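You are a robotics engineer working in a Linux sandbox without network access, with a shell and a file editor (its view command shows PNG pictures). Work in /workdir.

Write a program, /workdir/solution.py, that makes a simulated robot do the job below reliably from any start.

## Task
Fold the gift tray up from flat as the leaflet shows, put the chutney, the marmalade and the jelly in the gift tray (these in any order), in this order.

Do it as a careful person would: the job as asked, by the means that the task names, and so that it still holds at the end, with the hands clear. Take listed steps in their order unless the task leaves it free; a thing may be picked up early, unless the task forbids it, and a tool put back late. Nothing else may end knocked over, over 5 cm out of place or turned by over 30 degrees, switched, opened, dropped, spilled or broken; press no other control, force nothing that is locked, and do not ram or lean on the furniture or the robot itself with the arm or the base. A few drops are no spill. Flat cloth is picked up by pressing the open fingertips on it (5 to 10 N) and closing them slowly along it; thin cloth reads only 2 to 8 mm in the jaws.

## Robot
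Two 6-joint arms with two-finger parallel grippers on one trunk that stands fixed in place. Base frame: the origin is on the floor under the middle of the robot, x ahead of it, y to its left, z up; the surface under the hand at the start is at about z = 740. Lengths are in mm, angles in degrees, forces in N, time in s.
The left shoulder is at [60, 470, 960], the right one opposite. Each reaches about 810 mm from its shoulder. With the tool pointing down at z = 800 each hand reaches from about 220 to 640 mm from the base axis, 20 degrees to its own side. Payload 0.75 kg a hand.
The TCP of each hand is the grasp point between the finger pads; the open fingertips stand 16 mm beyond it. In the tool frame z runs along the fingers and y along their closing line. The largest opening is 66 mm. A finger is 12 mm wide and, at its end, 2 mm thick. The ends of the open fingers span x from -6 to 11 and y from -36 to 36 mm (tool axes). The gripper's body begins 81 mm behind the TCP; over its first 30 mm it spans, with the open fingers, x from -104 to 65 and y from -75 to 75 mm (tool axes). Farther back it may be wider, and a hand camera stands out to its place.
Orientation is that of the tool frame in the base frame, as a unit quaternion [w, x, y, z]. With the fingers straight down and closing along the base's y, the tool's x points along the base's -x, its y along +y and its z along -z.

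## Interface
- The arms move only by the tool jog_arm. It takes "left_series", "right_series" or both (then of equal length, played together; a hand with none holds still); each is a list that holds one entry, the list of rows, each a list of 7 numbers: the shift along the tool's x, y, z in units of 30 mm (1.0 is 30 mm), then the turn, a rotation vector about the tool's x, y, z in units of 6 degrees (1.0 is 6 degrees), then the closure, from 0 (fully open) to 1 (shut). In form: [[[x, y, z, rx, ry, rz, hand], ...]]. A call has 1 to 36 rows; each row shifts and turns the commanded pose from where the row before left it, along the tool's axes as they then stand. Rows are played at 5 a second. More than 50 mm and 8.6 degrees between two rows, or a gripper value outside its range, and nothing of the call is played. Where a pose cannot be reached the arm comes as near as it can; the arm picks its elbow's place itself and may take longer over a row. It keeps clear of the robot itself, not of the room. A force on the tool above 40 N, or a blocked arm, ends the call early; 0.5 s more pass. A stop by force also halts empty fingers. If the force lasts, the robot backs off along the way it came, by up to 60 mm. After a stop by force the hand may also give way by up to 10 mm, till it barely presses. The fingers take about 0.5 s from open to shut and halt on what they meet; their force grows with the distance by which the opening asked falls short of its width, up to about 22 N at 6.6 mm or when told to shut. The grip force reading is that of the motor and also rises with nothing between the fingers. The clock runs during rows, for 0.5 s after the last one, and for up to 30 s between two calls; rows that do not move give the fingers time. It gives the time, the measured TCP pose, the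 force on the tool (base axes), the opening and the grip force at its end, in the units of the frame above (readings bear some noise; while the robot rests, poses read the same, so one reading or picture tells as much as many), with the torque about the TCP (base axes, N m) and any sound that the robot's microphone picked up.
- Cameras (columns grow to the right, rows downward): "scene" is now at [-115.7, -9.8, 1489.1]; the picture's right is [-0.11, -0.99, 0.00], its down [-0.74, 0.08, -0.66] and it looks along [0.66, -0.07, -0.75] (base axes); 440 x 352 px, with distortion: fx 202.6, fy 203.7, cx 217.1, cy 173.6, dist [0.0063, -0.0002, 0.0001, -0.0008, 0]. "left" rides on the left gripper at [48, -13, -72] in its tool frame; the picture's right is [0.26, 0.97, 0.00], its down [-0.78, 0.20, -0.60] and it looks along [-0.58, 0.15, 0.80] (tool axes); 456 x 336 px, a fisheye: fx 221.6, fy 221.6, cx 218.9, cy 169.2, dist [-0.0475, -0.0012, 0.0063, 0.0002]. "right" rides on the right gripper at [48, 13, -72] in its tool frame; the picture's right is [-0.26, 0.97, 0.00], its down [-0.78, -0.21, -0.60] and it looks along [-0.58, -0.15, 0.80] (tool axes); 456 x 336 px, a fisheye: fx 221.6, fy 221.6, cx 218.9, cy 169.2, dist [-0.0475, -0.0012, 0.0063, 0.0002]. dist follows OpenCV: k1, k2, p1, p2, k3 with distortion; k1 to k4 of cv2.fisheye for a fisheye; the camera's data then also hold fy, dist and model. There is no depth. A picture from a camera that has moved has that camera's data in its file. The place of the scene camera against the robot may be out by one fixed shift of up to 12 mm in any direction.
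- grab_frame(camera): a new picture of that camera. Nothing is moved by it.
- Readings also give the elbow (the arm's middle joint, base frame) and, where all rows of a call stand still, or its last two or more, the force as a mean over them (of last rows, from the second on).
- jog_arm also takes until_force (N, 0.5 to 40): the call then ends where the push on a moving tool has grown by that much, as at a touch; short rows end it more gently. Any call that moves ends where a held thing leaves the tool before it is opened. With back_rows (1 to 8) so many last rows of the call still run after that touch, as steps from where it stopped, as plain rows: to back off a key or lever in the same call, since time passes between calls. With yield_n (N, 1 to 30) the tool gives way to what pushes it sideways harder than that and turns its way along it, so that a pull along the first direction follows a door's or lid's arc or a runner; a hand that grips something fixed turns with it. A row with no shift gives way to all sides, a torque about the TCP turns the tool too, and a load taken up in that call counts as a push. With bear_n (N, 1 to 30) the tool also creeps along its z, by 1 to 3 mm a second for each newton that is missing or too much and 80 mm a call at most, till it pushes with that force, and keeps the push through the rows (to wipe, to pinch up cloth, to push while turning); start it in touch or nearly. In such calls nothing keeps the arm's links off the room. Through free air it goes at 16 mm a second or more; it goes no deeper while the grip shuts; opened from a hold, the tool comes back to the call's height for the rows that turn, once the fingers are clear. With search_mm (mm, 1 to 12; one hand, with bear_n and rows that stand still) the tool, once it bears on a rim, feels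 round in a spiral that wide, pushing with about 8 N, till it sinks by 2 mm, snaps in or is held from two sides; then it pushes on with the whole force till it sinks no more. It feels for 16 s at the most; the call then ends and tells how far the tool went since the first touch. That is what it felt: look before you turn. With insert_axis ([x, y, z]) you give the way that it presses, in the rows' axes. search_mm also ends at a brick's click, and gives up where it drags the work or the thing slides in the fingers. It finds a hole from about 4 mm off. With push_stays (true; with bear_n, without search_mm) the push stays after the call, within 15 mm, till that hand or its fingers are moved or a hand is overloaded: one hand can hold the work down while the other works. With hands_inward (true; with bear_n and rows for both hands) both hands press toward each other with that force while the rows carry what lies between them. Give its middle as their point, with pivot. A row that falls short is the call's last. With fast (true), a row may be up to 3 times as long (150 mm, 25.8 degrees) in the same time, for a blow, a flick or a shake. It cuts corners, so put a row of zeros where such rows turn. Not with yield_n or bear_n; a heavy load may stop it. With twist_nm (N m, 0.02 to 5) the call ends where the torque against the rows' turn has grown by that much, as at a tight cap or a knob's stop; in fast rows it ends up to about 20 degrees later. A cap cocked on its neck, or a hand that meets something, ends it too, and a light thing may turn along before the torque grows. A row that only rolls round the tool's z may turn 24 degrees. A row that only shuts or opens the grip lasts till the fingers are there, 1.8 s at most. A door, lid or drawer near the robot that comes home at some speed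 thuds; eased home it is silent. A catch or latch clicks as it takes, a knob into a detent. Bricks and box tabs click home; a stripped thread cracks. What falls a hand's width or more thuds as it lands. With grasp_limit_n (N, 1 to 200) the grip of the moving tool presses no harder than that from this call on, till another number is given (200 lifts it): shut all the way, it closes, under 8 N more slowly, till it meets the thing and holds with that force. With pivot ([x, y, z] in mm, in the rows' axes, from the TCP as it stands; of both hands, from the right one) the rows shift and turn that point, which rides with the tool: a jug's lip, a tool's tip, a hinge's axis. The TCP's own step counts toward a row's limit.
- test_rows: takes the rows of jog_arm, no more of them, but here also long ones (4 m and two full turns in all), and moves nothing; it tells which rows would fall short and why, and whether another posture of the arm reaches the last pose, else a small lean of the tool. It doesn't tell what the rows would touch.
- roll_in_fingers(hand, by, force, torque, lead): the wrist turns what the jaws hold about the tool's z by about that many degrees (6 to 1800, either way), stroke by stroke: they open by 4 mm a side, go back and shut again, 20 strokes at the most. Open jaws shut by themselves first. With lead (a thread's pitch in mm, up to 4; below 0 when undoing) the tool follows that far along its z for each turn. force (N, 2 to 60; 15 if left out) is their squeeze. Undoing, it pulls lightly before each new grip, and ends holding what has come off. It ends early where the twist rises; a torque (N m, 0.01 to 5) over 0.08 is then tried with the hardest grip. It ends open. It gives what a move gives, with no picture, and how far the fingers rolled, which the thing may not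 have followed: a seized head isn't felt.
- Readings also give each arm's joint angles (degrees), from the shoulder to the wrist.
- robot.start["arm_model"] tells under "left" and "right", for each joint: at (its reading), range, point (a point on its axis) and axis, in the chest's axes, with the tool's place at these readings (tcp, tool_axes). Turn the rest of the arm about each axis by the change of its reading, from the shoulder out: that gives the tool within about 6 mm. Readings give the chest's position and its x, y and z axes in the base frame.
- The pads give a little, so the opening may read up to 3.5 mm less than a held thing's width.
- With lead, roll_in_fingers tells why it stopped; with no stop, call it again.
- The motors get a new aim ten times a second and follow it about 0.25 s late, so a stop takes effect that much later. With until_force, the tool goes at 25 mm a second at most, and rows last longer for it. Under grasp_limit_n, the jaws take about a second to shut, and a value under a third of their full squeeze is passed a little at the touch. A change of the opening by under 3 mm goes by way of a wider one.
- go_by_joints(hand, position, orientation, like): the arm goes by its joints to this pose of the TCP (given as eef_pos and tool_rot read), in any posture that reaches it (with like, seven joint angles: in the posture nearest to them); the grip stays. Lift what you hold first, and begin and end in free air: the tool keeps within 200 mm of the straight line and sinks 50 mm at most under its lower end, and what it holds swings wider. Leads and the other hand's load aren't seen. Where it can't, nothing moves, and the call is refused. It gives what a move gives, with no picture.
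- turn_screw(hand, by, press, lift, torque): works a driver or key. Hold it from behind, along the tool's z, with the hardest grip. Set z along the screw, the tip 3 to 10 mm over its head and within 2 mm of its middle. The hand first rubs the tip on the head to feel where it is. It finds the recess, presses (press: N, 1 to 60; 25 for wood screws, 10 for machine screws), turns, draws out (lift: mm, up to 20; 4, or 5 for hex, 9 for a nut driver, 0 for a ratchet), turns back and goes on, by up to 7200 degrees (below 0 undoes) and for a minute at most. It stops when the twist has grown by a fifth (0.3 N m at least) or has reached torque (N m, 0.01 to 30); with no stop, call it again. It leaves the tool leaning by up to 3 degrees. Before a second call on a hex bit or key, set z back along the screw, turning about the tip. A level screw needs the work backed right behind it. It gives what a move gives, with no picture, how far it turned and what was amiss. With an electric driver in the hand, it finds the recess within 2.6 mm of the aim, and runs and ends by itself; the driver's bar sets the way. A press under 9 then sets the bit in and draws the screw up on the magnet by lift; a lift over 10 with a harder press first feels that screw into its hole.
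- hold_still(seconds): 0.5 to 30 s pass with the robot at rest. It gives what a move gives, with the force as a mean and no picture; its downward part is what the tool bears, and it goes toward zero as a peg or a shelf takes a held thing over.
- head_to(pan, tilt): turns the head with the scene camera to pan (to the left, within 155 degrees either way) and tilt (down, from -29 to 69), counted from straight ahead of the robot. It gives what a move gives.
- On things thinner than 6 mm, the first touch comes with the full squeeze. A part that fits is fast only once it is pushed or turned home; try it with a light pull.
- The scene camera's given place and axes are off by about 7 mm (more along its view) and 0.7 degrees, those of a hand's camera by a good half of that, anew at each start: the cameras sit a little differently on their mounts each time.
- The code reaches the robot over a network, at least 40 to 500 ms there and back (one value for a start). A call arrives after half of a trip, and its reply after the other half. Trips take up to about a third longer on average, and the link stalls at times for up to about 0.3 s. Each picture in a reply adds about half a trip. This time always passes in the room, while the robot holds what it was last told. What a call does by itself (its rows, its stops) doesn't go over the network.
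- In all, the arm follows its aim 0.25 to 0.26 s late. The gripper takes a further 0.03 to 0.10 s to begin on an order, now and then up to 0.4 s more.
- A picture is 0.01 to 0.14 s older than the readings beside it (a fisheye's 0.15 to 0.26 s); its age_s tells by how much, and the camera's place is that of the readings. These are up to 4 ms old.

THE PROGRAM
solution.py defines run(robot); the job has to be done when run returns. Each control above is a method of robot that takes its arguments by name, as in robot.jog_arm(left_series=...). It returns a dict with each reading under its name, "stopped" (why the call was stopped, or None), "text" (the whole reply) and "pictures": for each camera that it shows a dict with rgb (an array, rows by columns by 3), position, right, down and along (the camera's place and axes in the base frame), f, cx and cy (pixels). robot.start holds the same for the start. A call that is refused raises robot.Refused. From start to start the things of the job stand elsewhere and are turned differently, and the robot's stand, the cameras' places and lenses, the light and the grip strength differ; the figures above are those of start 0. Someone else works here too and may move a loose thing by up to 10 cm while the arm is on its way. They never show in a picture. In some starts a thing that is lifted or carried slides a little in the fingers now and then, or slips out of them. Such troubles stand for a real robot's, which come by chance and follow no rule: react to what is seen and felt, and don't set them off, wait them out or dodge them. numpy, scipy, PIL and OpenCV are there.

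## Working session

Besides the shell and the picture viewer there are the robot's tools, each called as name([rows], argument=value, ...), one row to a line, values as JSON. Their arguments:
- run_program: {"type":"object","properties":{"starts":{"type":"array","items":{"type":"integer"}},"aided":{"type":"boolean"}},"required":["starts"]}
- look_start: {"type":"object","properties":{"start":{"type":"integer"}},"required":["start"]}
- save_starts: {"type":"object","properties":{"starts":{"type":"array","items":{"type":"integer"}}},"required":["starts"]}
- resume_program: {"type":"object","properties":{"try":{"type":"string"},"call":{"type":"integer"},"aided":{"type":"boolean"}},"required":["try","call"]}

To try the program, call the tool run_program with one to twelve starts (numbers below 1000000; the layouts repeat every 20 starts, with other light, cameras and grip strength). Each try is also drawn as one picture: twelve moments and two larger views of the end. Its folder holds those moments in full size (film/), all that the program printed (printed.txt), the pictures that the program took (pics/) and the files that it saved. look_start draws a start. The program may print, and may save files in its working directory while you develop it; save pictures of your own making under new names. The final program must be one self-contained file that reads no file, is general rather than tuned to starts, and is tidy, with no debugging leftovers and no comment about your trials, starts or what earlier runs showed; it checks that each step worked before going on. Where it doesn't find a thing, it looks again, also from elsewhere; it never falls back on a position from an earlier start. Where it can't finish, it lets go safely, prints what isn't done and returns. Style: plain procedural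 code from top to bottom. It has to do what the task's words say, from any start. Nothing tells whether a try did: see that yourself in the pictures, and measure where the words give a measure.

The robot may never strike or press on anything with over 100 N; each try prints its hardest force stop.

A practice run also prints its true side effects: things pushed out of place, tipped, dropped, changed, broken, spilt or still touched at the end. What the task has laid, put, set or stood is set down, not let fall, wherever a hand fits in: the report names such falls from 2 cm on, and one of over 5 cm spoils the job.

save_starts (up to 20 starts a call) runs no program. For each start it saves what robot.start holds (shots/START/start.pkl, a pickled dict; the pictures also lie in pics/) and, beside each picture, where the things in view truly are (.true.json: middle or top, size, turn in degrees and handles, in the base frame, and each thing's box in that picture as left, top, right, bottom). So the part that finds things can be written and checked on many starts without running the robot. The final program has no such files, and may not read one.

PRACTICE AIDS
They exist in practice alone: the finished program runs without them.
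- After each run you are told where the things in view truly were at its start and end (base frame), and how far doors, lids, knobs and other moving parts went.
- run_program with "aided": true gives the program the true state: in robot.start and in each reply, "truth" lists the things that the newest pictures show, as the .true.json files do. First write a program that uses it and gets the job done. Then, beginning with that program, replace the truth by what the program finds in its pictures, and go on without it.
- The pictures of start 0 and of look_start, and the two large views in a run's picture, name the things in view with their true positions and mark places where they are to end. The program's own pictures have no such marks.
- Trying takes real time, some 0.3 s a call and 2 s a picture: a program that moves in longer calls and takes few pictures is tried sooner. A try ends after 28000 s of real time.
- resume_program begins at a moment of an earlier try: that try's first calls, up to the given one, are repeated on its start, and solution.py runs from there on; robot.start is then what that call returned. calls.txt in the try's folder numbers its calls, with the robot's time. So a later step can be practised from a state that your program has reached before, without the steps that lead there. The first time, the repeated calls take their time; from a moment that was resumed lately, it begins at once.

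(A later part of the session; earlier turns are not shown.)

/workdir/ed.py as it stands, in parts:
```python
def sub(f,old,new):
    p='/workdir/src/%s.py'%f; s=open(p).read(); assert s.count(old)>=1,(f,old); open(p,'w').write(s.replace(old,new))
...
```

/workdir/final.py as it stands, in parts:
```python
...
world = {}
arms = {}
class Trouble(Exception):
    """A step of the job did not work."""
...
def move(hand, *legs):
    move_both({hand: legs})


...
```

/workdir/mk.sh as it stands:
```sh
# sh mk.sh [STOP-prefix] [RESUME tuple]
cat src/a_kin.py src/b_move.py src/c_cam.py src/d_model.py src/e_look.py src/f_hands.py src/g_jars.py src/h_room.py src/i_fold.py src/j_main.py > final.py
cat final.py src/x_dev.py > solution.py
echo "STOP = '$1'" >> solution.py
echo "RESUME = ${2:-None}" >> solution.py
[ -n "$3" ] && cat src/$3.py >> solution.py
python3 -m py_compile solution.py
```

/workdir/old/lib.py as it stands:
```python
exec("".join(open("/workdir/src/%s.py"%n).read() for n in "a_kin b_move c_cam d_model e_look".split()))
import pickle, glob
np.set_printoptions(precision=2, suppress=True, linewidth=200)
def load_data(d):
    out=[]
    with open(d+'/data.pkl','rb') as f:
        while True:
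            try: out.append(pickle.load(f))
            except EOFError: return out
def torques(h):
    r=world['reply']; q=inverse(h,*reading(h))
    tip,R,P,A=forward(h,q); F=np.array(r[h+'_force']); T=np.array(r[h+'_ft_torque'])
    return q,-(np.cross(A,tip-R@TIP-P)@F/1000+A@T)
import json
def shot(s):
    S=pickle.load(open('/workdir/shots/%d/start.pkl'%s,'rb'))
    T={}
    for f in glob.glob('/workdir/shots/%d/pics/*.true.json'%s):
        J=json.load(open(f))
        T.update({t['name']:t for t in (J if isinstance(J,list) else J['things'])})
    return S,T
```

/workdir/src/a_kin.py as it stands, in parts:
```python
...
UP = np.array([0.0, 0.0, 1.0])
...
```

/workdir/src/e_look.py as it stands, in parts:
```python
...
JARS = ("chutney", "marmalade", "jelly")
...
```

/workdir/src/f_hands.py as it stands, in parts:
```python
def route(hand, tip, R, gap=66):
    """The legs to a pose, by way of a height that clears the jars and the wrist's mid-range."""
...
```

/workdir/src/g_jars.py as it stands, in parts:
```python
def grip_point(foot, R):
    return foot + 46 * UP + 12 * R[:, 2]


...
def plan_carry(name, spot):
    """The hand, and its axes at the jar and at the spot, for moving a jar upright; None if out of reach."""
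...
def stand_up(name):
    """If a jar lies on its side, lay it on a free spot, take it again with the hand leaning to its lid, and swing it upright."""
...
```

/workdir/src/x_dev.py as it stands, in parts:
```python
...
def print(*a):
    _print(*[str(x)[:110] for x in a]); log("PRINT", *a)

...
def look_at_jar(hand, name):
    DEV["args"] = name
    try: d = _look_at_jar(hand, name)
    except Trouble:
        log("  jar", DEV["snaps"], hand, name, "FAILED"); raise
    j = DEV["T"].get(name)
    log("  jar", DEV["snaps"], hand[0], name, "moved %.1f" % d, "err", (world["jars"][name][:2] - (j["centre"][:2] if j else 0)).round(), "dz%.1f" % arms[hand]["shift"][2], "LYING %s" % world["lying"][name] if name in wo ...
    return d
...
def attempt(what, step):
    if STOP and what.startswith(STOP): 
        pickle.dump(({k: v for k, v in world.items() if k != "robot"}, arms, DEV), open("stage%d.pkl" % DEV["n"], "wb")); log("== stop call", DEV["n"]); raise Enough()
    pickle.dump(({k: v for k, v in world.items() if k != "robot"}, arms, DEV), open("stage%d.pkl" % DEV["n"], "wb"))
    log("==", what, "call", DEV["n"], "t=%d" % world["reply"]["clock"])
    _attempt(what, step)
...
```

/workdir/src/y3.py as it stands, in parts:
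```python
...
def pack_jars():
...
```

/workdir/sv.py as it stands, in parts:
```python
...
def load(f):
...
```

```bash
cd /workdir; cat src/g_jars.py src/h_room.py
```

```text
def grip_point(foot, R):
    return foot + 46 * UP + 12 * R[:, 2]


def others(name):
    return [foot for other, foot in world["jars"].items() if other != name]


def wall_distance(point):
    """How far a point is from the line of the tray's walls, seen from above; below zero inside."""
    beyond = np.abs(in_tray(point)[:2]) - [61, 116]
    return np.linalg.norm(np.maximum(beyond, 0)) + min(beyond.max(), 0)


def best_grip(hand, name, foot, lean):
    """Cost and tool axes of the best spin for holding a jar here: in reach, the fingers and the camera clear."""
    grips = []
    for spin in range(-75, 76, 15):
        R = rot("z", bearing(hand, foot) + spin) @ rot("y", -lean) @ DOWN
        fingers = [foot + 38 * s * R[:, 1] for s in SIGNS]
        low_parts = fingers + [grip_point(foot, R) + R @ vec(55, 0, -90)] * (lean > 25)
        gaps = [apart(part, other) - JAR_RADIUS - 12 for part in low_parts for other in others(name)]
        gaps += [abs(wall_distance(finger)) - 8 for finger in fingers if walls_up()]
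        spare = ease(hand, grip_point(foot, R), R)
        grips.append((abs(spin) / 10 + 2 * max(0, 15 - min(gaps)) + max(0, 35 - spare) / 5 + 1000 * (spare < 10), R))
    return min(grips, key=lambda grip: grip[0])


def plan_carry(name, spot):
    """The hand, and its axes at the jar and at the spot, for moving a jar upright; None if out of reach."""
    plans = []
    for hand in HANDS:
        for lean in range(0, 50, 5):
            (cost, R), (spot_cost, spot_R) = [best_grip(hand, name, foot, lean) for foot in (world["jars"][name], spot)]
            plans.append((cost + spot_cost + abs(lean - 15) / 5, hand, R, spot_R))
    cost, *plan = min(plans, key=lambda plan: plan[0])
    return plan if cost < 1000 else None


def check_grip(hand, name):
    if not holds_jar(hand):
        # It counts as fallen over till it is seen to stand.
        world["jars"][name] = on_table(true_pose(hand)[0])
        world["lying"].setdefault(name, rot("z", bearing(hand, world["jars"][name]))[:, 0])
        raise Trouble(f"the {name} is not in the {hand} hand")


def pick_up(hand, name, R):
    move(hand, *route(hand, grip_point(world["jars"][name], R) + 55 * UP, R))
    look_at_jar(hand, name)
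    for _ in range(4):
        tip = grip_point(world["jars"][name], R)
        if spare_reach(hand, tip, R) < 3:
            raise Trouble(f"the {name} has been moved")
        move(hand, to(tip + 42 * UP, step=15), to(rows=2))
        settle(hand, within=2)
        if look_at_jar(hand, name) < 6:
            break
    if name in world["lying"]:
        raise Trouble(f"the {name} lies on its side")
    tip = grip_point(world["jars"][name], R)
    move(hand, to(tip + 36 * UP, rows=2), to(tip, step=8), to())
    jaws(hand, 0)
    check_grip(hand, name)


def carry(hand, name, spot, R):
    """Carry the held jar to over a spot, just so high that it clears what is in its way even if it slides in the fingers."""
    tip, start_R = arms[hand]["goal"]
    start = tip - grip_point(0, start_R)
    parts = np.linspace(0, 1, 2 + int(apart(start, spot) / 18))
    feet = [on_table(start + t * (spot - start)) for t in parts]
    turns = [start_R @ from_rotvec(t * to_rotvec(start_R.T @ R)) for t in parts]
    heights = []
    for foot, turn in zip(feet, turns):
        near_jar = any(apart(foot + s * turn[:, 1], other) < 57 for s in (-24, 0, 24) for other in others(name))
        near_wall = walls_up() and wall_distance(foot) < (50 if len(world["seated"]) == 2 else 150)
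        heights.append(max(42, 82 * near_wall, 98 * near_jar))
    heights = [max(h - 1.2 * apart(foot, other) for h, other in zip(heights, feet)) for foot in feet]
    move(hand, *[to(grip_point(foot + h * UP, turn), turn, step=22) for foot, turn, h in zip(feet, turns, heights)], to(rows=2))
    check_grip(hand, name)
    world["jars"][name] = fit_lid(grab(hand), hand_camera(hand), true_pose(hand)[0] - grip_point(0, R), lower=34)[0]
    arms[hand]["slip"] = max(0, (true_pose(hand)[0] - grip_point(world["jars"][name], R))[2])


def set_down(hand, name, spot):
    """Lower the held jar till it is felt to stand, and let it go; tells whether the spot was free."""
    tip, R = arms[hand]["goal"]
    down, start = grip_point(spot, R), 22 + arms[hand]["slip"]
    move(hand, to(vec(down[0], down[1], tip[2]), step=12), to(down + start * UP, step=8), to())
    if true_pose(hand)[0][2] > down[2] + start + 14:
        move(hand, to(tip, step=12))
        return False
    step = np.clip(apart(spot, shoulder(hand)) ** 2 / 35000, 3.5, 8)
    halts = 0
    for height in np.arange(start - step, -17, -step):
        before = true_pose(hand)[0][2]
        move(hand, to(down + height * UP, step=4))
        check_grip(hand, name)
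        halts += before - true_pose(hand)[0][2] < 0.55 * step
        if halts > (true_pose(hand)[0][2] > down[2] + 12):
            break
    rest_at(hand, vec(down[0], down[1], true_pose(hand)[0][2]))
    move(hand, to(), to(gap=66, rows=3), to(rows=2), to(down + 48 * UP, step=12), to(rows=2))
    world["jars"][name] = on_table(spot)
    return True


def lying_grip(name):
    """The hand, and its axes, for taking a lying jar across its body, leaning no more than the reach asks for."""
    place, axis = world["jars"][name], world["lying"][name]
    hand = min(HANDS, key=lambda hand: apart(place, shoulder(hand)))
    outward = rot("z", bearing(hand, place))[:, 0]
    for lean in np.arange(0, 1, 0.04):
        z = unit(lean * outward - UP)
        y = unit(np.cross(axis if axis @ outward > 0 else -axis, z))
        R = np.c_[np.cross(y, z), y, z]
        if spare_reach(hand, place + 15 * UP, R) > 25:
            break
    return hand, R


def plan_turn(hand, name):
    """A free spot, and level axes there, with room on both sides for the hand to swing a jar upright."""
    plans = []
    for spot in free_spots(name, 10, 520)[::3]:
        for spin in (-90, -65, 65, 90):
            level = rot("z", bearing(hand, spot) + spin)
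            swept = [spot + along * level[:, 0] for along in (-140, -70, 70, 140)]
            room = [apart(part, other) - 60 for part in swept for other in others(name)]
            room += [min(wall_distance(part) - 30, 520 - part[0]) for part in swept]
            spare = min(ease(hand, spot + 20 * UP, level @ rot("y", -lean) @ DOWN) for lean in (55, 10, -30))
            plans.append((min(*room, 40) + 10 * min(spare, 22), spot, level))
    return max(plans, key=lambda plan: plan[0])[1:]


def stand_up(name):
    """If a jar lies on its side, lay it on a free spot, take it again with the hand leaning to its lid, and swing it upright."""
    for _ in range(3):
        if name in world["lying"]:
            hand, R = lying_grip(name)
            move_both({hand: route(hand, world["jars"][name] + 80 * UP, R), OTHER[hand]: route_aside(OTHER[hand])})
            look_at_jar(hand, name)
    if name not in world["lying"]:
        return
    place, axis = world["jars"][name], world["lying"][name]

    def across(place, R, height=0):
        return place + (JAR_RADIUS + height) * UP + min(12, 20 - 35 * abs(R[2, 1])) * R[:, 2]

    def finger_room(place):
        return min([8] + [wall_distance(place + 36 * s * R[:, 1]) * np.sign(wall_distance(place)) for s in SIGNS if walls_up()])

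    place = max((on_table(place + shift * R[:, 1]) for shift in (0, -8, 8, -16, 16)), key=finger_room)
    move(hand, to(across(place, R, 48), step=12), to(across(place, R), step=6), to())
    jaws(hand, 0)
    check_grip(hand, name)
    spot, level = plan_turn(hand, name)
    lid_side = -np.sign(axis @ R[:, 0])
    leans = np.degrees(np.arcsin(lid_side * axis @ R[:, 2])), 12.5 - 42.5 * lid_side, 12.5 + 42.5 * lid_side
    laid, first, last = [level @ rot("y", -lean) @ DOWN for lean in leans]
    move(hand, *route(hand, across(spot, laid, 20), laid, 0), to(across(spot, laid, 1), step=5), to())
    move(hand, to(gap=66, rows=3), to(across(spot, first), first), to())
    jaws(hand, 0)
    check_grip(hand, name)
    move(hand, to(across(spot, first, 30), step=10), to(across(spot, last, 35), last), to())
    arms[hand]["slip"] = 0
    if not set_down(hand, name, spot - 15 * UP):
        raise Trouble(f"the {name} found no place to stand")
    del world["lying"][name]


def move_jar(name, spot, into_tray=False):
    """Stand a jar on a spot, or else back where it stood."""
    stand_up(name)
    plan = plan_carry(name, spot)
    if not plan:
        raise Trouble(f"the {name} is out of reach")
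    hand, R, spot_R = plan
    slot = in_tray(spot)
    pick_up(hand, name, R)
    home = world["jars"][name]
    try:
        carry(hand, name, spot, spot_R)
        for _ in range(3 * into_tray):
            look(hand)
            spot = at(*slot)
            if apart(spot, world["jars"][name]) < 25:
                break
            carry(hand, name, spot, spot_R)
        stands = set_down(hand, name, spot)
    except Trouble:
        check_grip(hand, name)
        take_stock(hand)
        stands = False
    if not stands:
        carry(hand, name, home, R)
        set_down(hand, name, home)
        raise Trouble(f"the {name} found no place to stand")
    look_at_jar(hand, name)


def is_packed(name):
    return wall_distance(world["jars"][name]) < -12 and name not in world["lying"]


def pack(name, y):
    """Stand a jar in the tray, at this place along it or as near as the other jars allow."""
    def merit(spot):
        return 5 * min([56] + [apart(spot, other) for other in others(name)]) - apart(spot, at(0, y, 0))

    if not is_packed(name):
        move_jar(name, max((at(across, along, CARD) for across in (0, -16, 16) for along in range(-72, 73, 6)), key=merit), into_tray=True)
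    return is_packed(name)


def work_place():
    """Where both hands reach all of the card, and all of it lies on the table."""
    x = np.clip(world["edge"] + 122, 390, 425)
    return vec(x, 0.4 * (x - 390) + 5, TABLE)


def is_in_place():
    return apart(world["origin"], work_place()) < 25 and abs(yaw_of(world["axes"])) < 9


def slide_poses(origin, yaw):
    """The tray's poses on its way to the work place."""
    steps = 2 + int(max(apart(origin, work_place()) / 7, abs(yaw) / 2.5))
    return [(origin + t * (work_place() - origin), rot("z", (1 - t) * yaw)) for t in np.linspace(0, 1, steps)]


def is_in_the_way(feet, margin=0):
    """Whether the card or the hands would meet a jar at a place (or at each of many), in sliding the tray or in folding it."""
    poses = [(world["origin"], world["axes"])] if is_in_place() else slide_poses(world["origin"], yaw_of(world["axes"]))
    zones = [(poses[-1], (189, 252)), (poses[-1], (64, 304))] + [(pose, size) for pose in poses for size in ((150, 215), (106, 264))]
    return np.any([np.all(np.abs((feet - origin) @ axes)[..., :2] < vec(*size) + margin, -1) for (origin, axes), size in zones], 0)


def free_spots(name, margin, farthest):
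    """Spots of bare table for a jar, beside the work place; the best come first."""
    feet, picture = world["jars"], world["view"]
    xs, ys = np.arange(max(world["edge"] + 50, 280), 760, 15), np.arange(min([-345] + [foot[1] for foot in feet.values()]), 480, 15)
    covered = from_above(picture, camera_of(picture), picture["pink"] * (picture["light"] > 0.5), xs, ys, TABLE).ravel() > 0.25
    grid = np.array([(x, y, TABLE) for x in xs for y in ys])
    clutter = grid[covered & ~is_in_the_way(grid, 25)]

    def cost(spot):
        stretch = min(apart(spot, shoulder(hand)) for hand in HANDS) - 550
        return apart(spot, feet[name]) + max(0, 350 - spot[0]) + 8 * np.sum(np.linalg.norm(clutter - spot, axis=1) < 120) + 5 * max(0, stretch)

    spots = grid[~is_in_the_way(grid, margin) & (grid[:, 0] < farthest)]
    return sorted((spot for spot in spots if all(apart(spot, other) > 65 + margin for other in others(name))), key=cost)


def park(name):
    """Stand a jar on the best free spot that is in reach."""
    for spot in free_spots(name, 25, 640) + free_spots(name, 10, 690):
        if plan_carry(name, spot):
            return move_jar(name, spot)
    raise Trouble(f"there is no free place for the {name}")


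def slide_tray():
    """Press on the card with both hands and slide it to the work place."""
    spots, views = {}, []
    for hand in HANDS:
        spots[hand] = vec(0, SIDE[hand] * (60 if walls_up() else np.clip(100 - SIDE[hand] * world["origin"][1], 90, 190)), 0)
        hold(hand, 0, spots[hand][1], 9, lean_y=17)
        views.append(np.r_[world["origin"], yaw_of(world["axes"])])
    *origin, yaw = np.mean(views, 0)
    poses, paths, ends = slide_poses(vec(*origin), yaw), {}, {}
    for hand in HANDS:
        tips = np.array([place + axes @ spots[hand] for place, axes in poses])
        tips += arms[hand]["goal"][0] - tips[0]
        upright = rot("x", -17 * SIDE[hand]) @ DOWN
        paths[hand] = [to(tip, within_reach(hand, tip, upright), push=-9 * UP + 1.5 * unit(tip - last)) for last, tip in zip(tips, tips[1:])]
        ends[hand] = tips[-1]
    for _ in range(4):
        move_both({hand: paths[hand] + [to()] for hand in HANDS})
        short = {hand: (ends[hand] - true_pose(hand)[0]) * [1, 1, 0] for hand in HANDS}
        stretch = (short["left"] - short["right"]) * [0, 0.5, 0]
        short = {hand: short[hand] - SIDE[hand] * stretch for hand in HANDS}
        if max(np.linalg.norm(left) for left in short.values()) < 4:
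            break
        paths = {hand: [to(arms[hand]["goal"][0] + short[hand], step=5)] for hand in HANDS}
    for hand in HANDS:
        rest_at(hand, vec(*true_pose(hand)[0][:2], ends[hand][2]))
    move_both({hand: [to(push=-9 * UP, rows=2)] for hand in HANDS})
    world.update(origin=work_place(), axes=np.eye(3))
    inspect("left")


def look_round():
    move_both({hand: route_aside(hand) for hand in HANDS})
    for hand in HANDS:
        if np.abs(inverse(hand, *reading(hand)) - arms[hand]["q"]).max() > 1.5:
            command(hand, arms[hand]["command"])
    survey()


def make_room():
    """Clear the jars out of the way and bring the tray to the work place."""
    for _ in range(8):
        blocking = [name for name in JARS if is_in_the_way(world["jars"][name])]
        if blocking:
            park(max(blocking, key=lambda name: abs(world["jars"][name][1])))
        elif is_in_place():
            return
        else:
            slide_tray()
            look_round()
    raise Trouble("there is no room to fold the tray")
```

```bash
cd /workdir; cat src/i_fold.py src/j_main.py src/x_dev.py src/y3.py
```

```text
def pad_at(x, y, z, side, R):
    """Where the open left hand has to be for the finger on that side of the tray to be at this point."""
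    return at(x, y, z) + 33 * side * R[:, 1]


def finger_beside_edge(side, y, R, force):
    """Set the open left hand down with its outer finger on the table, just outside a long edge of the card."""
    hover("left", pad_at(104 * side, y, 70, side, R), R)
    move("left", to(pad_at(112 * side, y, 15, side, R), step=12), to(rows=2))
    look("left", close=True)
    touch("left", pad_at(109 * side, y, 0, side, R), force)


def loosen_wall(sx):
    """Break a long wall's crease: pin the wall down and lift the rest of the card by the opposite edge."""
    y = (0 if sx > 0 else 80) - world["origin"][1]
    hold("right", 69 * sx, y - 30, 18, lean_x=np.interp(world["origin"][0], [415, 440], [6, -2]) if sx > 0 else -12)
    R = within_reach("left", at(35 - 45 * sx, y, 0), facing(90, -7 * sx))
    finger_beside_edge(-sx, y, R, 5)
    inward = sx * world["axes"][:, 0]

    def edge(a, push, **pace):
        c, s = np.cos(np.radians(a)), np.sin(np.radians(a))
        force = push[0] * (c * inward - s * UP) + push[1] * (s * inward + c * UP)
        return to(pad_at(sx * (HALF_WIDTH - 163 * c), y, 163 * s, -sx, R), push=force, **pace)

    move_both({"left": [edge(0, (5, -5), rows=4), edge(0, (7, -2.5), rows=6), edge(0, (7, -1), rows=3)],
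               "right": [to(push=-18 * UP - 3 * inward, rows=10)]})
    move("left", edge(2, (7, 0.3), step=1.5), edge(6, (7, 0.6), step=3), *[edge(a, (6.5 + sx, 1.3), step=4) for a in (13, 25, 36, 46 - 4 * sx)], to())
    move("left", *[edge(a, (2.7, 1.2), step=6) for a in (35, 26, 18, 12)])
    move_both({"left": [to(push=0 * UP, rows=2), to(pad_at(-114 * sx, y, 22, -sx, R), rows=4)], "right": [to(push=-18 * UP, rows=2)]})
    expect(("wall", sx), 10)


def raise_wall(sx):
    """Sweep a long wall up and far over the floor, so that it springs back to upright."""
    y = 80 if sx > 0 else 35
    hold("right", 1 - 3 * sx, y - 77, 20, lean_x=0 if sx > 0 else 7, lean_y=32)
    R = within_reach("left", at(80 * sx, y, 0), facing(90, 10, 22) if sx > 0 else facing(82, -13, 18))
    first = max(9, angle("wall", sx))
    finger_beside_edge(sx, y, R, 2)
    inward, overlap = -sx * world["axes"][:, 0], min(11, WALL * np.sin(np.radians(first)))

    def sweep(a, effort=1, rows=1):
        c, s = np.cos(np.radians(a)), np.sin(np.radians(a))
        out, z = (WALL * c + 1.5 * s - overlap / 3, WALL * s - overlap) if a < 72 else (35 * c + 1.5 * s, 35 * s - 1.5 * c)
        force = (4.5 + 0.35 * max(0, a - 127)) * (s * inward + c * UP)
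        return to(pad_at(sx * (HALF_WIDTH + out), y, z, sx, R), push=effort * force + 3 * max(0, 1 - a / 50) * inward, rows=rows)

    angles = np.r_[np.arange(first, 100, 6), np.arange(100, 164, 3), 163, 163]
    move("left", to(sweep(first)["tip"] - 8 * inward, push=0 * UP, rows=2, step=10), sweep(first, 0, rows=4))
    move_both({"left": [sweep(a) for a in angles],
               "right": [to(push=-22 * UP - 4 * np.sin(np.radians(max(a, 90))) * min(1, a / 50) * inward) for a in angles]})
    if true_pose("left")[0][2] > sweep(163)["tip"][2] + 7:
        move("left", sweep(163, 1.4, rows=4), to(rows=2))
    move("left", *[sweep(a, 0) for a in np.linspace(160, 90, 6)], to(pad_at(sx * (HALF_WIDTH + 17), y, 40, sx, R)))
    expect(("wall", sx), 85)
    expect(("ear", sx, -1), -36, -36)


def fold_ears(hand):
    """Sweep the two ears at the hand's end far in, so that they spring back to lie across the end."""
    sy = SIDE[hand]
    hold(OTHER[hand], 0, -20 * sy, 15)
    hover(hand, *over_end(hand))

    def sweep(sx, a, z=13, clear=0, step=8):
        along, off, lean = [np.interp(a, [-50, 0, 45, 90, 130, 170], values)
                            for values in ([40, 43, 42, 38, 34, 30], [12, 7, 8, 13, 17, 11], [3, 14, 16, 6, 0, 0])]
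        c, s = np.cos(np.radians(a)), np.sin(np.radians(a))
        tip = at(sx * (62 - along * s + (off + clear) * c), sy * (EAR_CREASE + along * c + (off + clear) * s), z)
        return to(tip, within_reach(hand, tip, facing(0, sx * lean, sy * lean)), 0, step=step)

    for sx in (1, -1):
        if not ear_is_in(sx, sy):
            move(hand, sweep(sx, -50, 80, 8, 30), sweep(sx, -50, 14, 8, 12))
            move(hand, *[sweep(sx, a, np.interp(a, [45, 120], [14, 10])) for a in np.linspace(-50, 172, 21)], to())
            move(hand, *[sweep(sx, a) for a in np.linspace(156, 90, 5)], sweep(sx, 80, 80, 0, 12))
            expect(("ear", sx, sy), 88)
            # The sweep presses the long wall outward; nudge it upright again.
            R = within_reach(hand, at(88 * sx, 100 * sy, 35), facing(0))
            move(hand, *[to(at(x * sx, 100 * sy, z), R, step=step) for x, z, step in ((90, 70, 25), (90, 35, 12), (66, 35, 5), (66, 35, 5), (80, 40, 8), (80, 80, 15))])


def ear_is_in(sx, sy):
    return angle("ear", sx, sy) > 70


def loosen_end(hand):
    """Break an end wall's crease: take the near wall and tip the tray up on that end."""
    sy = SIDE[hand]
    hover(hand, at(-35, 130 * sy, 90), facing(-90 * sy))
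    grip, R, pivot = at(-59.5, 78 * sy, 7), facing(-90 * sy, 0, -10 * sy), at(0, HALF_LENGTH * sy, 0)
    move(hand, to(at(-63, 74 * sy, 64), R, 30, step=12), to(), to(grip, step=12), to(gap=0, rows=4), to(rows=2))

    def tip_up(a):
        turn = from_rotvec(-sy * np.radians(a) * world["axes"][:, 0])
        return to(pivot + turn @ (grip - pivot) + 7 * UP * min(1, a / 12), turn @ R)

    move(hand, *[tip_up(a) for a in np.linspace(0, 50, 13)], to())
    move(hand, *[tip_up(a) for a in np.linspace(50, 0, 11)], to(rows=2), to(gap=30, rows=3), to(at(-63, 74 * sy, 65), step=15))
    expect(("outer", sy), 20)


def roll_end(hand):
    """Push the end wall up, roll the inner wall over the ears, pinch the two and push the tabs into their slots."""
    sy = SIDE[hand]
    hold(OTHER[hand], 0, -10 * sy, 16, lean_y=28)
    hover(hand, *over_end(hand))
    inward = -sy * world["axes"][:, 1]
    rest = vec(*[angle(name, sy) for name in END])

    def finger(out, z, gap=66, push=0 * UP, lean=0, **pace):
        """A leg for the finger nearer to the tray's middle."""
        R = facing(0, 0, sy * lean)
        return to(at(0, sy * (HALF_LENGTH + out), z) + sy * gap / 2 * R[:, 1], R, gap, push, **pace)

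    def on_inner_wall(angles, along):
        turns = np.radians(np.cumsum(angles))
        return [WALL, RIM, along] @ np.c_[np.cos(turns), np.sin(turns)] + CARD / 2 * vec(np.sin(turns[2]), 1 - np.cos(turns[2]))

    if rest[1] + rest[2] < 40:
        move(hand, finger(108, 75, 20, step=15), finger(108, 14, 20, step=12))
        touch(hand, finger(108, 0, 20)["tip"], 0)
        legs = [finger(*on_inner_wall([a, min(5, a / 5), min(5, a / 5)], INNER + 1) + [6.6, -14], 20 if a < 45 else 66,
                       inward * min(3, 1.2 / np.sin(np.radians(a))), step=8) for a in np.linspace(10, 90, 17)]
        legs += [finger(-24, 68, 66, inward, step=4.5), finger(-24, 52, 46, -4 * UP, step=4.5), finger(-25, 40, 35, -3 * UP, step=4.5)]
    else:
        # An end that has sprung back from an earlier roll needs the other finger behind its outer wall.
        z = np.clip(on_inner_wall(rest, 24)[1], 52, 62)
        legs = [finger(50, 105, 36, lean=40), finger(50, z, 36, lean=40, step=12), finger(-20, z, 36, inward, 40, step=6),
                finger(-26, 49, 35, inward - 3 * UP, 36, step=4.5)]
    world["clicks"] = 0
    move(hand, *legs, finger(-26, 32, 28, -4 * UP, step=4.5), finger(-25, 15, 28, -2.5 * UP, step=4.5), to())
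    for gap in (6.5, 5, 3):
        # Closing on the way up lifts the tabs over the floor; sliding down pinched drags them into the slots.
        move(hand, finger(-20, 17, 22, 2 * UP, rows=2), finger(-14, 22, 16, 4 * UP, rows=2), finger(-8, 26, 10, 4 * UP, rows=2), to())
        if width(hand) > 16:
            break
        move(hand, to(gap=gap, push=0 * UP), to(rows=2))
        move(hand, finger(-3 - gap / 2, 12, gap, -12 * UP, rows=6), to(rows=2))
        rest_at(hand, finger(-3 - gap / 2, in_tray(true_pose(hand)[0])[2], gap)["tip"])
        move(hand, to(push=0 * UP, rows=2), finger(-23, 18, 28, rows=3), finger(-25, 15, 28))
        if world["clicks"]:
            break
    move(hand, finger(-30, 20, 40, rows=2), finger(-30, 60, 48, step=12))
    expect(("outer", sy), *([90, 90, 90] if world["clicks"] else [50, 54, 45]))


def seat_end(hand):
    """Press on the rim over both tabs, so that they are home."""
    sy = SIDE[hand]
    R = within_reach(hand, at(0, 112 * sy, WALL), facing(-90 * sy))
    hover(hand, at(0, 115 * sy, 75), R)
    move(hand, to(at(0, 115 * sy, 56), step=7))
    settle(hand)
    move(hand, to(at(0, 115 * sy, 47), step=4), to(at(0, 115 * sy, 43), push=-18 * UP, rows=4), to(rows=2), to(at(0, 115 * sy, 60), push=0 * UP, rows=4))
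    world["seated"].add(sy)


def attempt(what, step):
    """Try a step till it tells that it is done, looking round before each try."""
    for tries in range(6):
        try:
            if tries:
                let_go()
            look_round()
            if step(tries):
                return
            print(f"{what}: not done yet")
        except (Trouble, world["robot"].Refused) as trouble:
            print(f"{what}: {trouble}")
    let_go()
    raise Trouble(f"could not {what}")


def fold(what, action, hand, creases, is_done):
    """One step of the folding, checked by measuring these creases with this hand's camera."""
    def step(tries):
        make_room()
        if tries:
            inspect(hand, creases)
        if not is_done():
            action()
            inspect(hand, creases)
        return is_done()

    if not is_done():
        attempt(what, step)


def fold_tray():
    walls = [("wall", sx) for sx in SIGNS]
    for sx, name in ((1, "far"), (-1, "near")):
        fold(f"loosen the {name} wall", lambda: loosen_wall(sx), "left", walls[sx > 0:], lambda: angle("wall", sx) > 8)
    for sx, name in ((1, "far"), (-1, "near")):
        fold(f"raise the {name} wall", lambda: raise_wall(sx), "left", walls, lambda: angle("wall", sx) > 75)
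    for hand, sy in SIDE.items():
        ears = [("ear", sx, sy) for sx in SIGNS]
        fold(f"fold the {hand} ears in", lambda: fold_ears(hand), hand, walls + ears, lambda: all(ear_is_in(sx, sy) for sx in SIGNS))
    for hand, sy in SIDE.items():
        end = [(name, sy) for name in END]
        world["clicks"] = 0
        fold(f"loosen the {hand} end", lambda: loosen_end(hand), hand, end[:1], lambda: angle("outer", sy) > 11)
        fold(f"roll the {hand} end in", lambda: roll_end(hand), hand, end, lambda: world["clicks"] and angle("outer", sy) > 78)
        fold(f"seat the {hand} end", lambda: seat_end(hand), hand, end, lambda: sy in world["seated"] and angle("outer", sy) > 78)


def pack_jars():
    for _ in range(3):
        right, middle, left = sorted(JARS, key=lambda name: in_tray(world["jars"][name])[1])
        for name, y in ((middle, 0), (right, -66), (left, 66)):
            if not is_packed(name):
                attempt(f"put the {name} in", lambda tries: pack(name, y))
        look_round()
        if all(is_packed(name) for name in JARS):
            return
    raise Trouble("the jars do not stay in the tray")


def begin(robot):
    world.update(robot=robot, reply=robot.start, angles=np.zeros(len(CREASES)), jars={}, lying={}, seated=set(), clicks=0)
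    world["casts"] = {camera: measure_cast(picture) for camera, picture in robot.start["pictures"].items()}
    for hand in HANDS:
        arms[hand] = {"command": reading(hand), "bias": np.zeros(6), "gap": 66.0,
                      "shift": np.zeros(3), "twist": np.eye(3), "errors": [np.zeros(4)], "spins": []}
        calibrate_camera(hand, add_colours(robot.start["pictures"][hand], world["casts"][hand]))
    for hand in HANDS:
        take_stock(hand)


def run(robot):
    try:
        begin(robot)
        fold_tray()
        pack_jars()
        print("The tray is folded and holds the three jars.")
    except (Trouble, robot.Refused) as trouble:
        undone = ["folding the tray"] * (len(world["seated"]) < 2)
        undone += [f"putting the {name} in" for name in JARS if name not in world["jars"] or not is_packed(name)]
        print(f"Stopped: {trouble}. Not done: {', '.join(undone)}.")


# ---- dev helpers
import pickle, time, sys, copy, traceback
np.set_printoptions(precision=1, suppress=True, linewidth=200)
LOG = open("log.txt", "w")
DEV = {"n": 0, "snaps": 0, "A": np.zeros(12), "told": np.zeros(12), "T": {}, "flip": None}
NAMES = "N F nr nl fr fl Ro Rr Ri Lo Lr Li".split()
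def log(*a): _print(*a, file=LOG, flush=True)
_print = print
def print(*a):
    _print(*[str(x)[:110] for x in a]); log("PRINT", *a)

def take_truth(r):
    T = {t["name"]: t for t in r.get("truth", []) or []}
    DEV["T"].update(T)
    if "gift tray" in T and DEV["flip"] is None: DEV["flip"] = np.sin(np.radians(T["gift tray"]["yaw"])) < 0
    N, F, L, R = ("front", "back", "left", "right") if DEV["flip"] else ("back", "front", "right", "left")
    for i, k in enumerate(CREASES):
        if k[0] == "wall": n = (N if k[1] < 0 else F) + " wall"
        elif k[0] == "ear": n = (R if k[2] < 0 else L) + " " + (N if k[1] < 0 else F) + " ear"
        else: n = (R if k[1] < 0 else L) + {"outer": " outer wall", "rim": " wall top", "inner": " inner wall"}[k[0]]
        if "gift tray " + n in T: DEV["A"][i] = T["gift tray " + n]["now"]

def changed():
    A, told = DEV["A"], DEV["told"]
    s = " ".join("%s=%.0f" % (n, a) for n, a, b in zip(NAMES, A, told) if abs(a - b) > 1.4)
    DEV["told"] = np.where(abs(A - told) > 1.4, A, told)
    g = DEV["T"].get("gift tray")
    if g:
        p = np.r_[g["centre"][:2], g["yaw"] % 180 - 90]
        if np.abs(p - DEV.get("p", 0)).max() > 2: DEV["p"] = p; s += " @%s" % p.round().astype(int)
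    for n in JARS:
        j = DEV["T"].get(n)
        if j:
            p = np.r_[j["centre"], j.get("tilt") or 0]
            if np.abs(p - DEV.get(n, 0)).max() > 2: DEV[n] = p; s += " %s%s" % (n[:3], p.round().astype(int))
    return s

def caller():
    f = sys._getframe(2)
    while f.f_code.co_name in ("move", "move_both", "command", "jaws", "grab", "call"): f = f.f_back
    return "%s:%d" % (f.f_code.co_name, f.f_lineno - f.f_code.co_firstlineno)

class Counter:
    def __init__(self, robot): self.r = robot; self.start = robot.start; self.Refused = robot.Refused
    def __getattr__(self, name):
        def call(**k):
            DEV["n"] += 1
            r = getattr(self.r, name)(**k)
            take_truth(r)
            if name == "grab_frame":
                DEV["snaps"] += 1
                pickle.dump({"pic": r["pictures"][k["camera"]], "cam": k["camera"], "T": DEV["T"], "A": DEV["A"], "arms": arms, "by": caller(), "args": DEV.get("args"),
                             "world": {a: ({x: y for x, y in b.items() if x != "pictures"} if a == "reply" else b) for a, b in world.items() if a != "robot"}}, open("snap_%03d.pkl" % DEV["snaps"], "wb"))
                return r
            with open("data.pkl", "ab") as f: pickle.dump(({a: v for a, v in r.items() if a not in ("pictures",)}, arms), f)
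            s = ""
            for h in HANDS:
                if (h + "_series" in k or k.get("hand") == h) and "origin" in world:
                    old, world["reply"] = world["reply"], r
                    s += " %s%s e%s w%.0f" % (h[0], in_tray(true_pose(h)[0]).round().astype(int), ((true_pose(h)[0] - arms[h]["goal"][0]) @ world["axes"]).round().astype(int), r[h + "_width"])
                    world["reply"] = old
            known = ("clock", "left_", "right_", "chest", "head pan", "stops so far", "left joints allow", "right joints allow")
            extra = [l[:110] for l in r["text"].split("\n") if l and not l.startswith(known)]
            log(re.sub(r"\[ ", "[", re.sub(" +", " ", "#%d %s%s | %s %s" % (DEV["n"], caller(), s, changed(), "!! %s" % extra if extra else ""))))
            return r
        return call

_look, _look_at_jar, _survey, _attempt, _begin, _run, _touch = look, look_at_jar, survey, attempt, begin, run, touch
def tray_err():
    g = DEV["T"].get("gift tray")
    est = np.r_[world["origin"][:2], yaw_of(world["axes"])]
    return "err%s" % (est - np.r_[g["centre"][:2], g["yaw"] % 180 - 90]).round().astype(int) if g else "at%s" % est.round().astype(int)
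def look(hand, creases=(), close=False):
    DEV["args"] = (creases, close)
    try: F = _look(hand, creases, close)
    except Trouble:
        log("  look", DEV["snaps"], hand, "FAILED"); raise
    log("  look", DEV["snaps"], hand[0], "%d %.2f" % (F["good"], F["share"]), tray_err(), "dz%.1f" % arms[hand]["shift"][2], "tw", np.degrees(to_rotvec(arms[hand]["twist"]))[:2],
        " ".join("%s=%.0f(%.0f)" % (n, a, b) for n, a, b, k in zip(NAMES, world["angles"], DEV["A"], CREASES) if k in creases or DEV["T"] and abs(a - b) > 12))
    return F
def look_at_jar(hand, name):
    DEV["args"] = name
    try: d = _look_at_jar(hand, name)
    except Trouble:
        log("  jar", DEV["snaps"], hand, name, "FAILED"); raise
    j = DEV["T"].get(name)
    log("  jar", DEV["snaps"], hand[0], name, "moved %.1f" % d, "err", (world["jars"][name][:2] - (j["centre"][:2] if j else 0)).round(), "dz%.1f" % arms[hand]["shift"][2], "LYING %s" % world["lying"][name] if name in world["lying"] else "")
    return d
def survey():
    _survey()
    log("  survey", DEV["snaps"], tray_err(), "edge %d" % world["edge"], *[(world["jars"][n][:2] - (DEV["T"][n]["centre"][:2] if n in DEV["T"] else 0)).round().astype(int) for n in JARS], changed())
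def touch(hand, tip, force):
    z = arms[hand]["shift"][2]; _touch(hand, tip, force); log("  touch", hand[0], "%.1f" % (z - arms[hand]["shift"][2]))
class Enough(Exception): pass
def attempt(what, step):
    if STOP and what.startswith(STOP): 
        pickle.dump(({k: v for k, v in world.items() if k != "robot"}, arms, DEV), open("stage%d.pkl" % DEV["n"], "wb")); log("== stop call", DEV["n"]); raise Enough()
    pickle.dump(({k: v for k, v in world.items() if k != "robot"}, arms, DEV), open("stage%d.pkl" % DEV["n"], "wb"))
    log("==", what, "call", DEV["n"], "t=%d" % world["reply"]["clock"])
    _attempt(what, step)
def begin(robot):
    if not RESUME:
        take_truth(robot.start); return _begin(robot)
    w, a, d = pickle.load(open("/workdir/runs/%s/stage%d.pkl" % RESUME, "rb"))
    world["lying"] = {}; world.update(w); arms.update(a); DEV.update(d); world["robot"] = robot
def run(robot):
    try: _run(Counter(robot))
    except Enough: pass
    except Exception: log(traceback.format_exc()); raise
    log("END t=%d" % world["reply"]["clock"], " ".join("%s=%.0f" % x for x in zip(NAMES, DEV["A"])))
_carry = carry
def carry(hand, name, spot, R):
    _carry(hand, name, spot, R); log("  slip %.1f" % arms[hand]["slip"])
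def topple(name, spin, out):
    foot = world["jars"][name]
    hand = min(HANDS, key=lambda h: apart(foot, shoulder(h)))
    R = best_grip(hand, name, foot, 25 if out else 5)[1]
    pick_up(hand, name, R)
    foot = world["jars"][name]
    R1 = rot("z", spin) @ R @ rot("y", 52 if out else -52)
    tip = foot + 30 * UP
    tip = tip - max(0, 10 - spare_reach(hand, tip, R1)) * unit((tip - shoulder(hand)) * [1, 1, 0])
    log("  axis", R1 @ R.T @ UP, np.degrees(np.arctan2(*(R1 @ R.T @ UP)[1::-1])))
    move(hand, to(foot + 70 * UP), to(tip + 40 * UP, R1), to(tip, step=10), to(rows=2), to(gap=66, rows=3), to(rows=4), to(tip + 80 * UP, step=15))
def fold_tray():
    look_round()
    rng = np.random.default_rng(int(world["origin"][0] * 10))
    for name in JARS:
        near = min(apart(world["jars"][name], shoulder(h)) for h in HANDS) < 440
        try: topple(name, rng.uniform(-80, 80), near and rng.random() < 0.7)
        except Exception as e: log(repr(e)); let_go()
    try: look_round()
    except Trouble as e: log(repr(e))
def pack_jars():
    for name in JARS:
        try:
            foot = world["jars"][name]
            hand, R, _ = plan_carry(name, foot)
            for spin in (0, 40, -40):
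                world["jars"][name] = foot
                move(hand, *route(hand, grip_point(foot, R) + 55 * UP, rot("z", spin) @ R))
                with suppress(Trouble): look_at_jar(hand, name)
        except Exception as e: log(repr(e))
```

```bash
cd /workdir; cat t39.py; echo ------; cat t32.py; echo -----; cat lib.py; ls runs | tail -30
```

```text
from sv import *
import lib,time
exec(open('ly.py').read()); W=eval(sys.argv[1])
H={('183','chutney'):-20,('183','marmalade'):-59,('183','jelly'):123,('188','chutney'):-129,('188','marmalade'):170,('188','jelly'):-35,('179','chutney'):137,('179','marmalade'):-8,('179','jelly'):-123}
def one(f,fix):
    S=load(f); h=S['cam']; n=S['args']
    if fix: arms[h]['shift']=2*UP
    P=grab(h); cam=hand_camera(h); near=world['jars'][n]
    foot,sc=find_lid(P,cam,n,near[0]+np.arange(-120,121,2.),near[1]+np.arange(-120,121,2.))
    ft,cl=fit_lid(P,cam,foot+4*unit((foot-cam[0])*[1,1,0]))
    s,m,hd=fit_lying(P,cam,n,foot)
    return S,n,sc,cl,ft,s,m,hd
for i,f in enumerate(pickle.load(open('lying.pkl','rb'))):
    S,n,sc,cl,ft,s,m,hd=one(f,1); t=H.get((f[14:17],n)) if '050' in f else None
    print(i,n[:3],'disc %.2f rim %.2f dz%3.0f | %.2f'%(sc,cl,ft[2]-TABLE,s),(m-S['T'][n]['centre'])[:2].round().astype(int),(hd-t+180)%360-180 if t is not None else '(%d)'%hd)
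if len(sys.argv)>2:
    R=[]
    for f in sorted(glob.glob('runs/04[48]_*/snap_*.pkl'))[::int(sys.argv[2])]:
        S=pickle.load(open(f,'rb'))
        if S['by'].startswith('look_at_jar') and S['T'][S['args']].get('tilt',0)<10:
            S,n,sc,cl,ft,s,m,hd=one(f,0); R.append((s-cl,s,cl,sc,n,f[5:]))
    print(len(R),max(r[1] for r in R)); [print('%.2f %.2f %.2f %.2f %s %s'%r) for r in sorted(R)[-6:]]
------
from sv import *
import lib
from multiprocessing import Pool
def job(f):
    S=load(f); h,n=S['cam'],S['args']
    if not S.get('by','look_at_jar').startswith('look_at_jar'): return
    t=vec(*S['T'][n]['centre'][:2],TABLE)
    if apart(t,true_pose(h)[0])>130: return
    old=lib.fit_lid; L=[]
    def fl(*a): r=old(*a); L.append(round(r[1],2)); return r
    lib.fit_lid=fl
    try: look_at_jar(h,n); e=apart(world['jars'][n],t)
    except Trouble: e=999
    lib.fit_lid=old
    return max(L+[0]),round(e),len(L),f[5:],n,round(S['T'][n].get('tilt') or 0),[float(x) for x in L]
if __name__=='__main__':
    R=[r for r in Pool(2).map(job,pickle.load(open('jarsnaps.pkl','rb'))) if r]; print(len(R))
    print('lying',[float(r[0]) for r in R if r[5]>20]); R=[r for r in R if r[5]<20]
    for k,sg,m in ((0,1,7),(1,-1,4),(2,-1,4)):
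        R.sort(key=lambda r:sg*r[k]); print(); [print(*r) for r in R[:m]]
-----
exec("".join(open("/workdir/src/%s.py"%n).read() for n in "a_kin b_move c_cam d_model e_look f_hands g_jars h_room i_fold j_main".split()))
import pickle, glob
np.set_printoptions(precision=2, suppress=True, linewidth=200)
def load_data(d):
    out=[]
    with open(d+'/data.pkl','rb') as f:
        while True:
            try: out.append(pickle.load(f))
            except EOFError: return out
def torques(h):
    r=world['reply']; q=inverse(h,*reading(h))
    tip,R,P,A=forward(h,q); F=np.array(r[h+'_force']); T=np.array(r[h+'_ft_torque'])
    return q,-(np.cross(A,tip-R@TIP-P)@F/1000+A@T)
import json
def shot(s):
    S=pickle.load(open('/workdir/shots/%d/start.pkl'%s,'rb'))
    T={}
    for f in glob.glob('/workdir/shots/%d/pics/*.true.json'%s):
        J=json.load(open(f))
        T.update({t['name']:t for t in (J if isinstance(J,list) else J['things'])})
    return S,T
_c={}
def casts(s):
    if s not in _c:
        import os
        _c[s]={c:measure_cast(P) for c,P in shot(s if os.path.exists('/workdir/shots/%d'%s) else s%20)[0]['pictures'].items()}
    return _c[s]
def col(P): return add_colours(P,measure_cast(P))
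044_start173
044_start174
044_start175
044_start177
044_start178
044_start179
045_start156
046_start178
047_start156
048_start180
048_start181
048_start182
048_start183
048_start184
048_start185
048_start186
048_start187
048_start188
048_start189
048_start190
048_start191
049_start179
049_start181
049_start183
049_start184
049_start187
049_start189
050_start179
050_start183
050_start188
```

```bash
cd /workdir; cat sv.py; cat > t41.py <<'EOF'
from sv import *
import lib,time
from multiprocessing import Pool
H={('183','chutney'):-20,('183','marmalade'):-59,('183','jelly'):123,('188','chutney'):-129,('188','marmalade'):170,('188','jelly'):-35,('179','chutney'):137,('179','marmalade'):-8,('179','jelly'):-123}
def job(f):
    S=load(f); h=S['cam']; n=S['args']; world['lying']={}
    arms[h]['shift']=2*UP
    t0=time.time()
    try: look_at_jar(h,n)
    except Trouble: return f,n,'FAILED'
    t=H.get((f[14:17],n)) if '050' in f else None
    a=world['lying'].get(n)
    return f[5:],n[:3],(world['jars'][n]-S['T'][n]['centre'])[:2].round().astype(int), None if a is None else round((np.degrees(np.arctan2(a[1],a[0]))-(t or 0)+180)%360-180), round(time.time()-t0,1)
if __name__=='__main__':
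    for r in Pool(2).map(job,pickle.load(open('lying.pkl','rb'))): print(*r)
EOF
python3 t41.py
```

```text
from lib import *
import sys,os
def load(f):
    S=pickle.load(open(f,'rb')); world.clear(); world.update(S['world']); arms.clear(); arms.update(S['arms'])
    for h in HANDS: arms[h].setdefault('errors',[np.r_[arms[h]['shift'][2],to_rotvec(arms[h]['twist'])]]*4)
    world.setdefault('lying',{})
    if 'casts' not in world: world['casts']=casts(int(f.split('start')[1].split('/')[0]))
    for h in HANDS: arms[h].setdefault('spins',[])
    if os.environ.get('TRUE'): world['angles']=S['A'].copy()
    class R:
        def grab_frame(self,camera): return {'pictures':{camera:dict(S['pic'])}}
    world['robot']=R(); return S
def draw(f,scale=1):
    S=load(f); h=S['cam']; P=S['pic']; im=cv2.resize(P['rgb'][...,::-1],None,fx=scale,fy=scale,interpolation=cv2.INTER_CUBIC); txt=''
    def poly(px,c): cv2.polylines(im,[np.round(((px+.5)*scale-.5)*8).astype('i4')],True,c,1,cv2.LINE_AA,3)
    if not os.environ.get('RAW'):
      try:
        if h=='scene': cam=camera_of(P)
        elif isinstance(S['args'],str):
            look_at_jar(h,S['args']); cam=hand_camera(h)
            for z in (0,62): poly(project(P,cam,[world['jars'][S['args']]+z*UP+JAR_RADIUS*rot('z',a)[0] for a in range(0,360,10)]),(0,255,0))
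        else:
            F=look(h,*S['args']); txt='%d %.2f'%(F['good'],F['share'])
            px=project(P,F['camera'],mark_points(RINGS,F['angles'])[0])
            for n in range(13): poly(px[RINGS[:,0]==n],(0,160,0))
      except Trouble as t: txt='FAIL'
    if h!='scene': im=im[::-1,::-1].copy()
    cv2.putText(im,f.split('_')[1][5:-5]+' '+f[-7:-4]+h[0]+' '+txt,(4,14),0,0.5,(255,255,0),1)
    return im
if __name__=='__main__':
    # sv.py cols scale run:start:n,n,n ...
    cols,scale=int(sys.argv[1]),float(sys.argv[2]); ims=[]
    for a in sys.argv[3:]:
        r,s,ns=a.split(':')
        ims+=[cv2.resize(draw('runs/%03d_start%s/snap_%03d.pkl'%(int(r),s,int(n)),scale),(int(456*scale),int(336*scale))) for n in ns.split(',')]
    while len(ims)%cols: ims.append(ims[0]*0)
    cv2.imwrite('v/a.png',np.vstack([np.hstack(ims[i:i+cols]) for i in range(0,len(ims),cols)]))
049_start181/snap_006.pkl chu [-6  1] 104 1.4
049_start187/snap_006.pkl chu [-4 -4] 160 1.4
049_start189/snap_008.pkl jel [ 1 -3] 144 1.5
050_start179/snap_011.pkl chu [-2  3] 3 1.3
050_start179/snap_012.pkl chu [0 3] 3 1.6
050_start179/snap_013.pkl chu [-4  3] 3 1.9
050_start179/snap_014.pkl mar [2 1] 0 1.4
050_start179/snap_015.pkl mar [4 2] 0 1.3
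050_start179/snap_016.pkl mar [2 4] 0 1.3
050_start179/snap_017.pkl jel [13  7] -73 1.2
050_start179/snap_018.pkl jel [3 0] 3 1.2
050_start179/snap_019.pkl jel [2 0] 3 1.5
050_start183/snap_009.pkl chu [ 1 -2] 0 1.6
050_start183/snap_010.pkl chu [ 2 -3] 0 1.7
050_start183/snap_011.pkl chu [ 4 -4] 4 1.4
050_start183/snap_012.pkl mar [4 3] -45 1.3
050_start183/snap_013.pkl mar [-7  0] -1 1.2
050_start183/snap_014.pkl mar [-8  6] -5 1.0
050_start183/snap_015.pkl jel [-1 -1] 1 1.1
050_start183/snap_016.pkl jel [ 2 -1] 1 1.2
050_start183/snap_017.pkl jel [-5  1] 1 1.3
050_start188/snap_012.pkl chu [ 0 -8] -3 1.2
050_start188/snap_013.pkl chu [ 0 -5] -3 1.1
050_start188/snap_014.pkl chu [ 0 -7] -7 0.7
050_start188/snap_015.pkl mar [-3 -2] -2 1.0
050_start188/snap_016.pkl mar [-4 -1] -2 1.0
050_start188/snap_017.pkl mar [-4 -3] -6 1.0
050_start188/snap_018.pkl jel [  1 -10] -1 1.1
050_start188/snap_019.pkl jel [  0 -10] 3 0.6
050_start188/snap_020.pkl jel [ 0 -9] -1 0.9
044_start177/snap_078.pkl jel [0 0] 104 1.3
041_start111/snap_071.pkl mar [3 8] -108 0.9
```

```bash
cd /workdir; time python3 t32.py
```

```text
713
lying [0.57, 0.61, 0.62, 0.64, 0.62, 0.56, 0.61, 0.61, 0.57, 0.63, 0.57, 0.63, 0.63, 0.59, 0.62, 0.63, 0.59, 0.62, 0.63, 0.59, 0.61, 0.64]

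0.45 999 3 044_start179/snap_063.pkl marmalade 0 [0.44, 0.44, 0.45]
0.5 10 2 043_start109/snap_074.pkl marmalade 0 [0.5, 0.45]
0.54 35 1 043_start109/snap_084.pkl jelly 0 [0.54]
0.57 5 1 040_start137/snap_082.pkl jelly 0 [0.57]
0.59 10 1 043_start154/snap_002.pkl marmalade 0 [0.59]
0.6 4 1 037_start14/snap_097.pkl jelly 0 [0.6]
0.6 2 3 041_start16/snap_076.pkl chutney 0 [0.6, 0.38, 0.41]

0.45 999 3 044_start179/snap_063.pkl marmalade 0 [0.44, 0.44, 0.45]
0.54 35 1 043_start109/snap_084.pkl jelly 0 [0.54]
0.78 13 1 040_start105/snap_007.pkl marmalade 0 [0.78]
0.74 12 1 040_start105/snap_008.pkl marmalade 0 [0.74]

0.45 999 3 044_start179/snap_063.pkl marmalade 0 [0.44, 0.44, 0.45]
0.6 2 3 041_start16/snap_076.pkl chutney 0 [0.6, 0.38, 0.41]
0.5 10 2 043_start109/snap_074.pkl marmalade 0 [0.5, 0.45]
0.54 35 1 043_start109/snap_084.pkl jelly 0 [0.54]
real	2m17.119s
user	3m53.966s
sys	0m11.300s
```

```bash
cd /workdir; python3 sv.py 3 1 44:179:63 43:109:74,84
```

```text
(no output)
```

View /workdir/v/a.png

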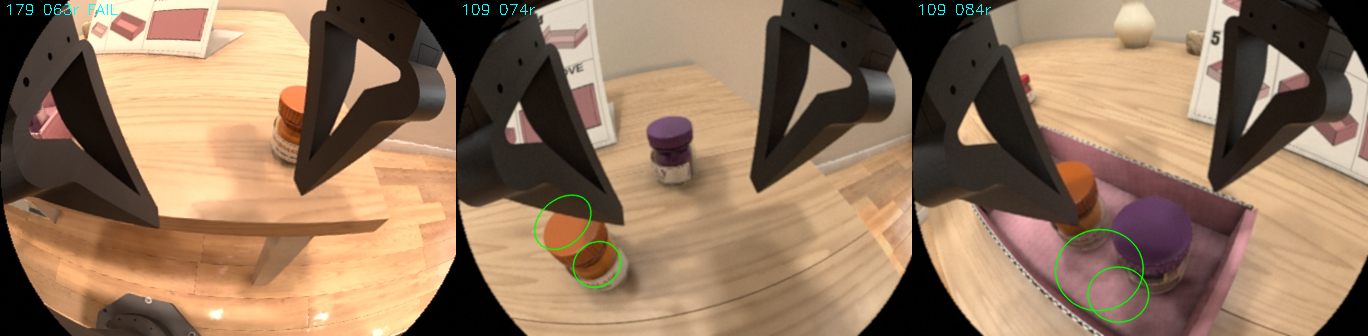

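```bash
cd /workdir; python3 - <<'EOF'
from ed import *
sub('g_jars','''    return max(plans, key=lambda plan: plan[0])[1:]
''','''    if not plans:
        raise Trouble(f"there is no free place for the {name}")
    return max(plans, key=lambda plan: plan[0])[1:]
''')
s=open('src/y3.py').read()
s=s[:s.index('def pack_jars')]+'''def pack_jars():
    for name in JARS:
        def step(tries):
            if tries > 2: return True
            stand_up(name)
            hand, R, _ = plan_carry(name, world["jars"][name])
            move(hand, *route(hand, grip_point(world["jars"][name], R) + 55 * UP, R))
            look_at_jar(hand, name)
            return name not in world["lying"]
        attempt("stand " + name, step)
'''
open('src/y3.py','w').write(s)
EOF
cat ed.py; sh mk.sh "" None y3
```

```text
def sub(f,old,new):
    p='/workdir/src/%s.py'%f; s=open(p).read(); assert s.count(old)>=1,(f,old); open(p,'w').write(s.replace(old,new))
def redef(f,name,new):
    import re
    p='/workdir/src/%s.py'%f; s=open(p).read(); i=s.index('\ndef %s('%name)+1
    m=re.search(r'\n\n\n(?=\S)',s[i:]); j=i+m.start()+1 if m else len(s)
    s=s[:i]+new.strip('\n')+'\n'+s[j:] if new else s[:i-2]+s[j:]
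    open(p,'w').write(s)
```

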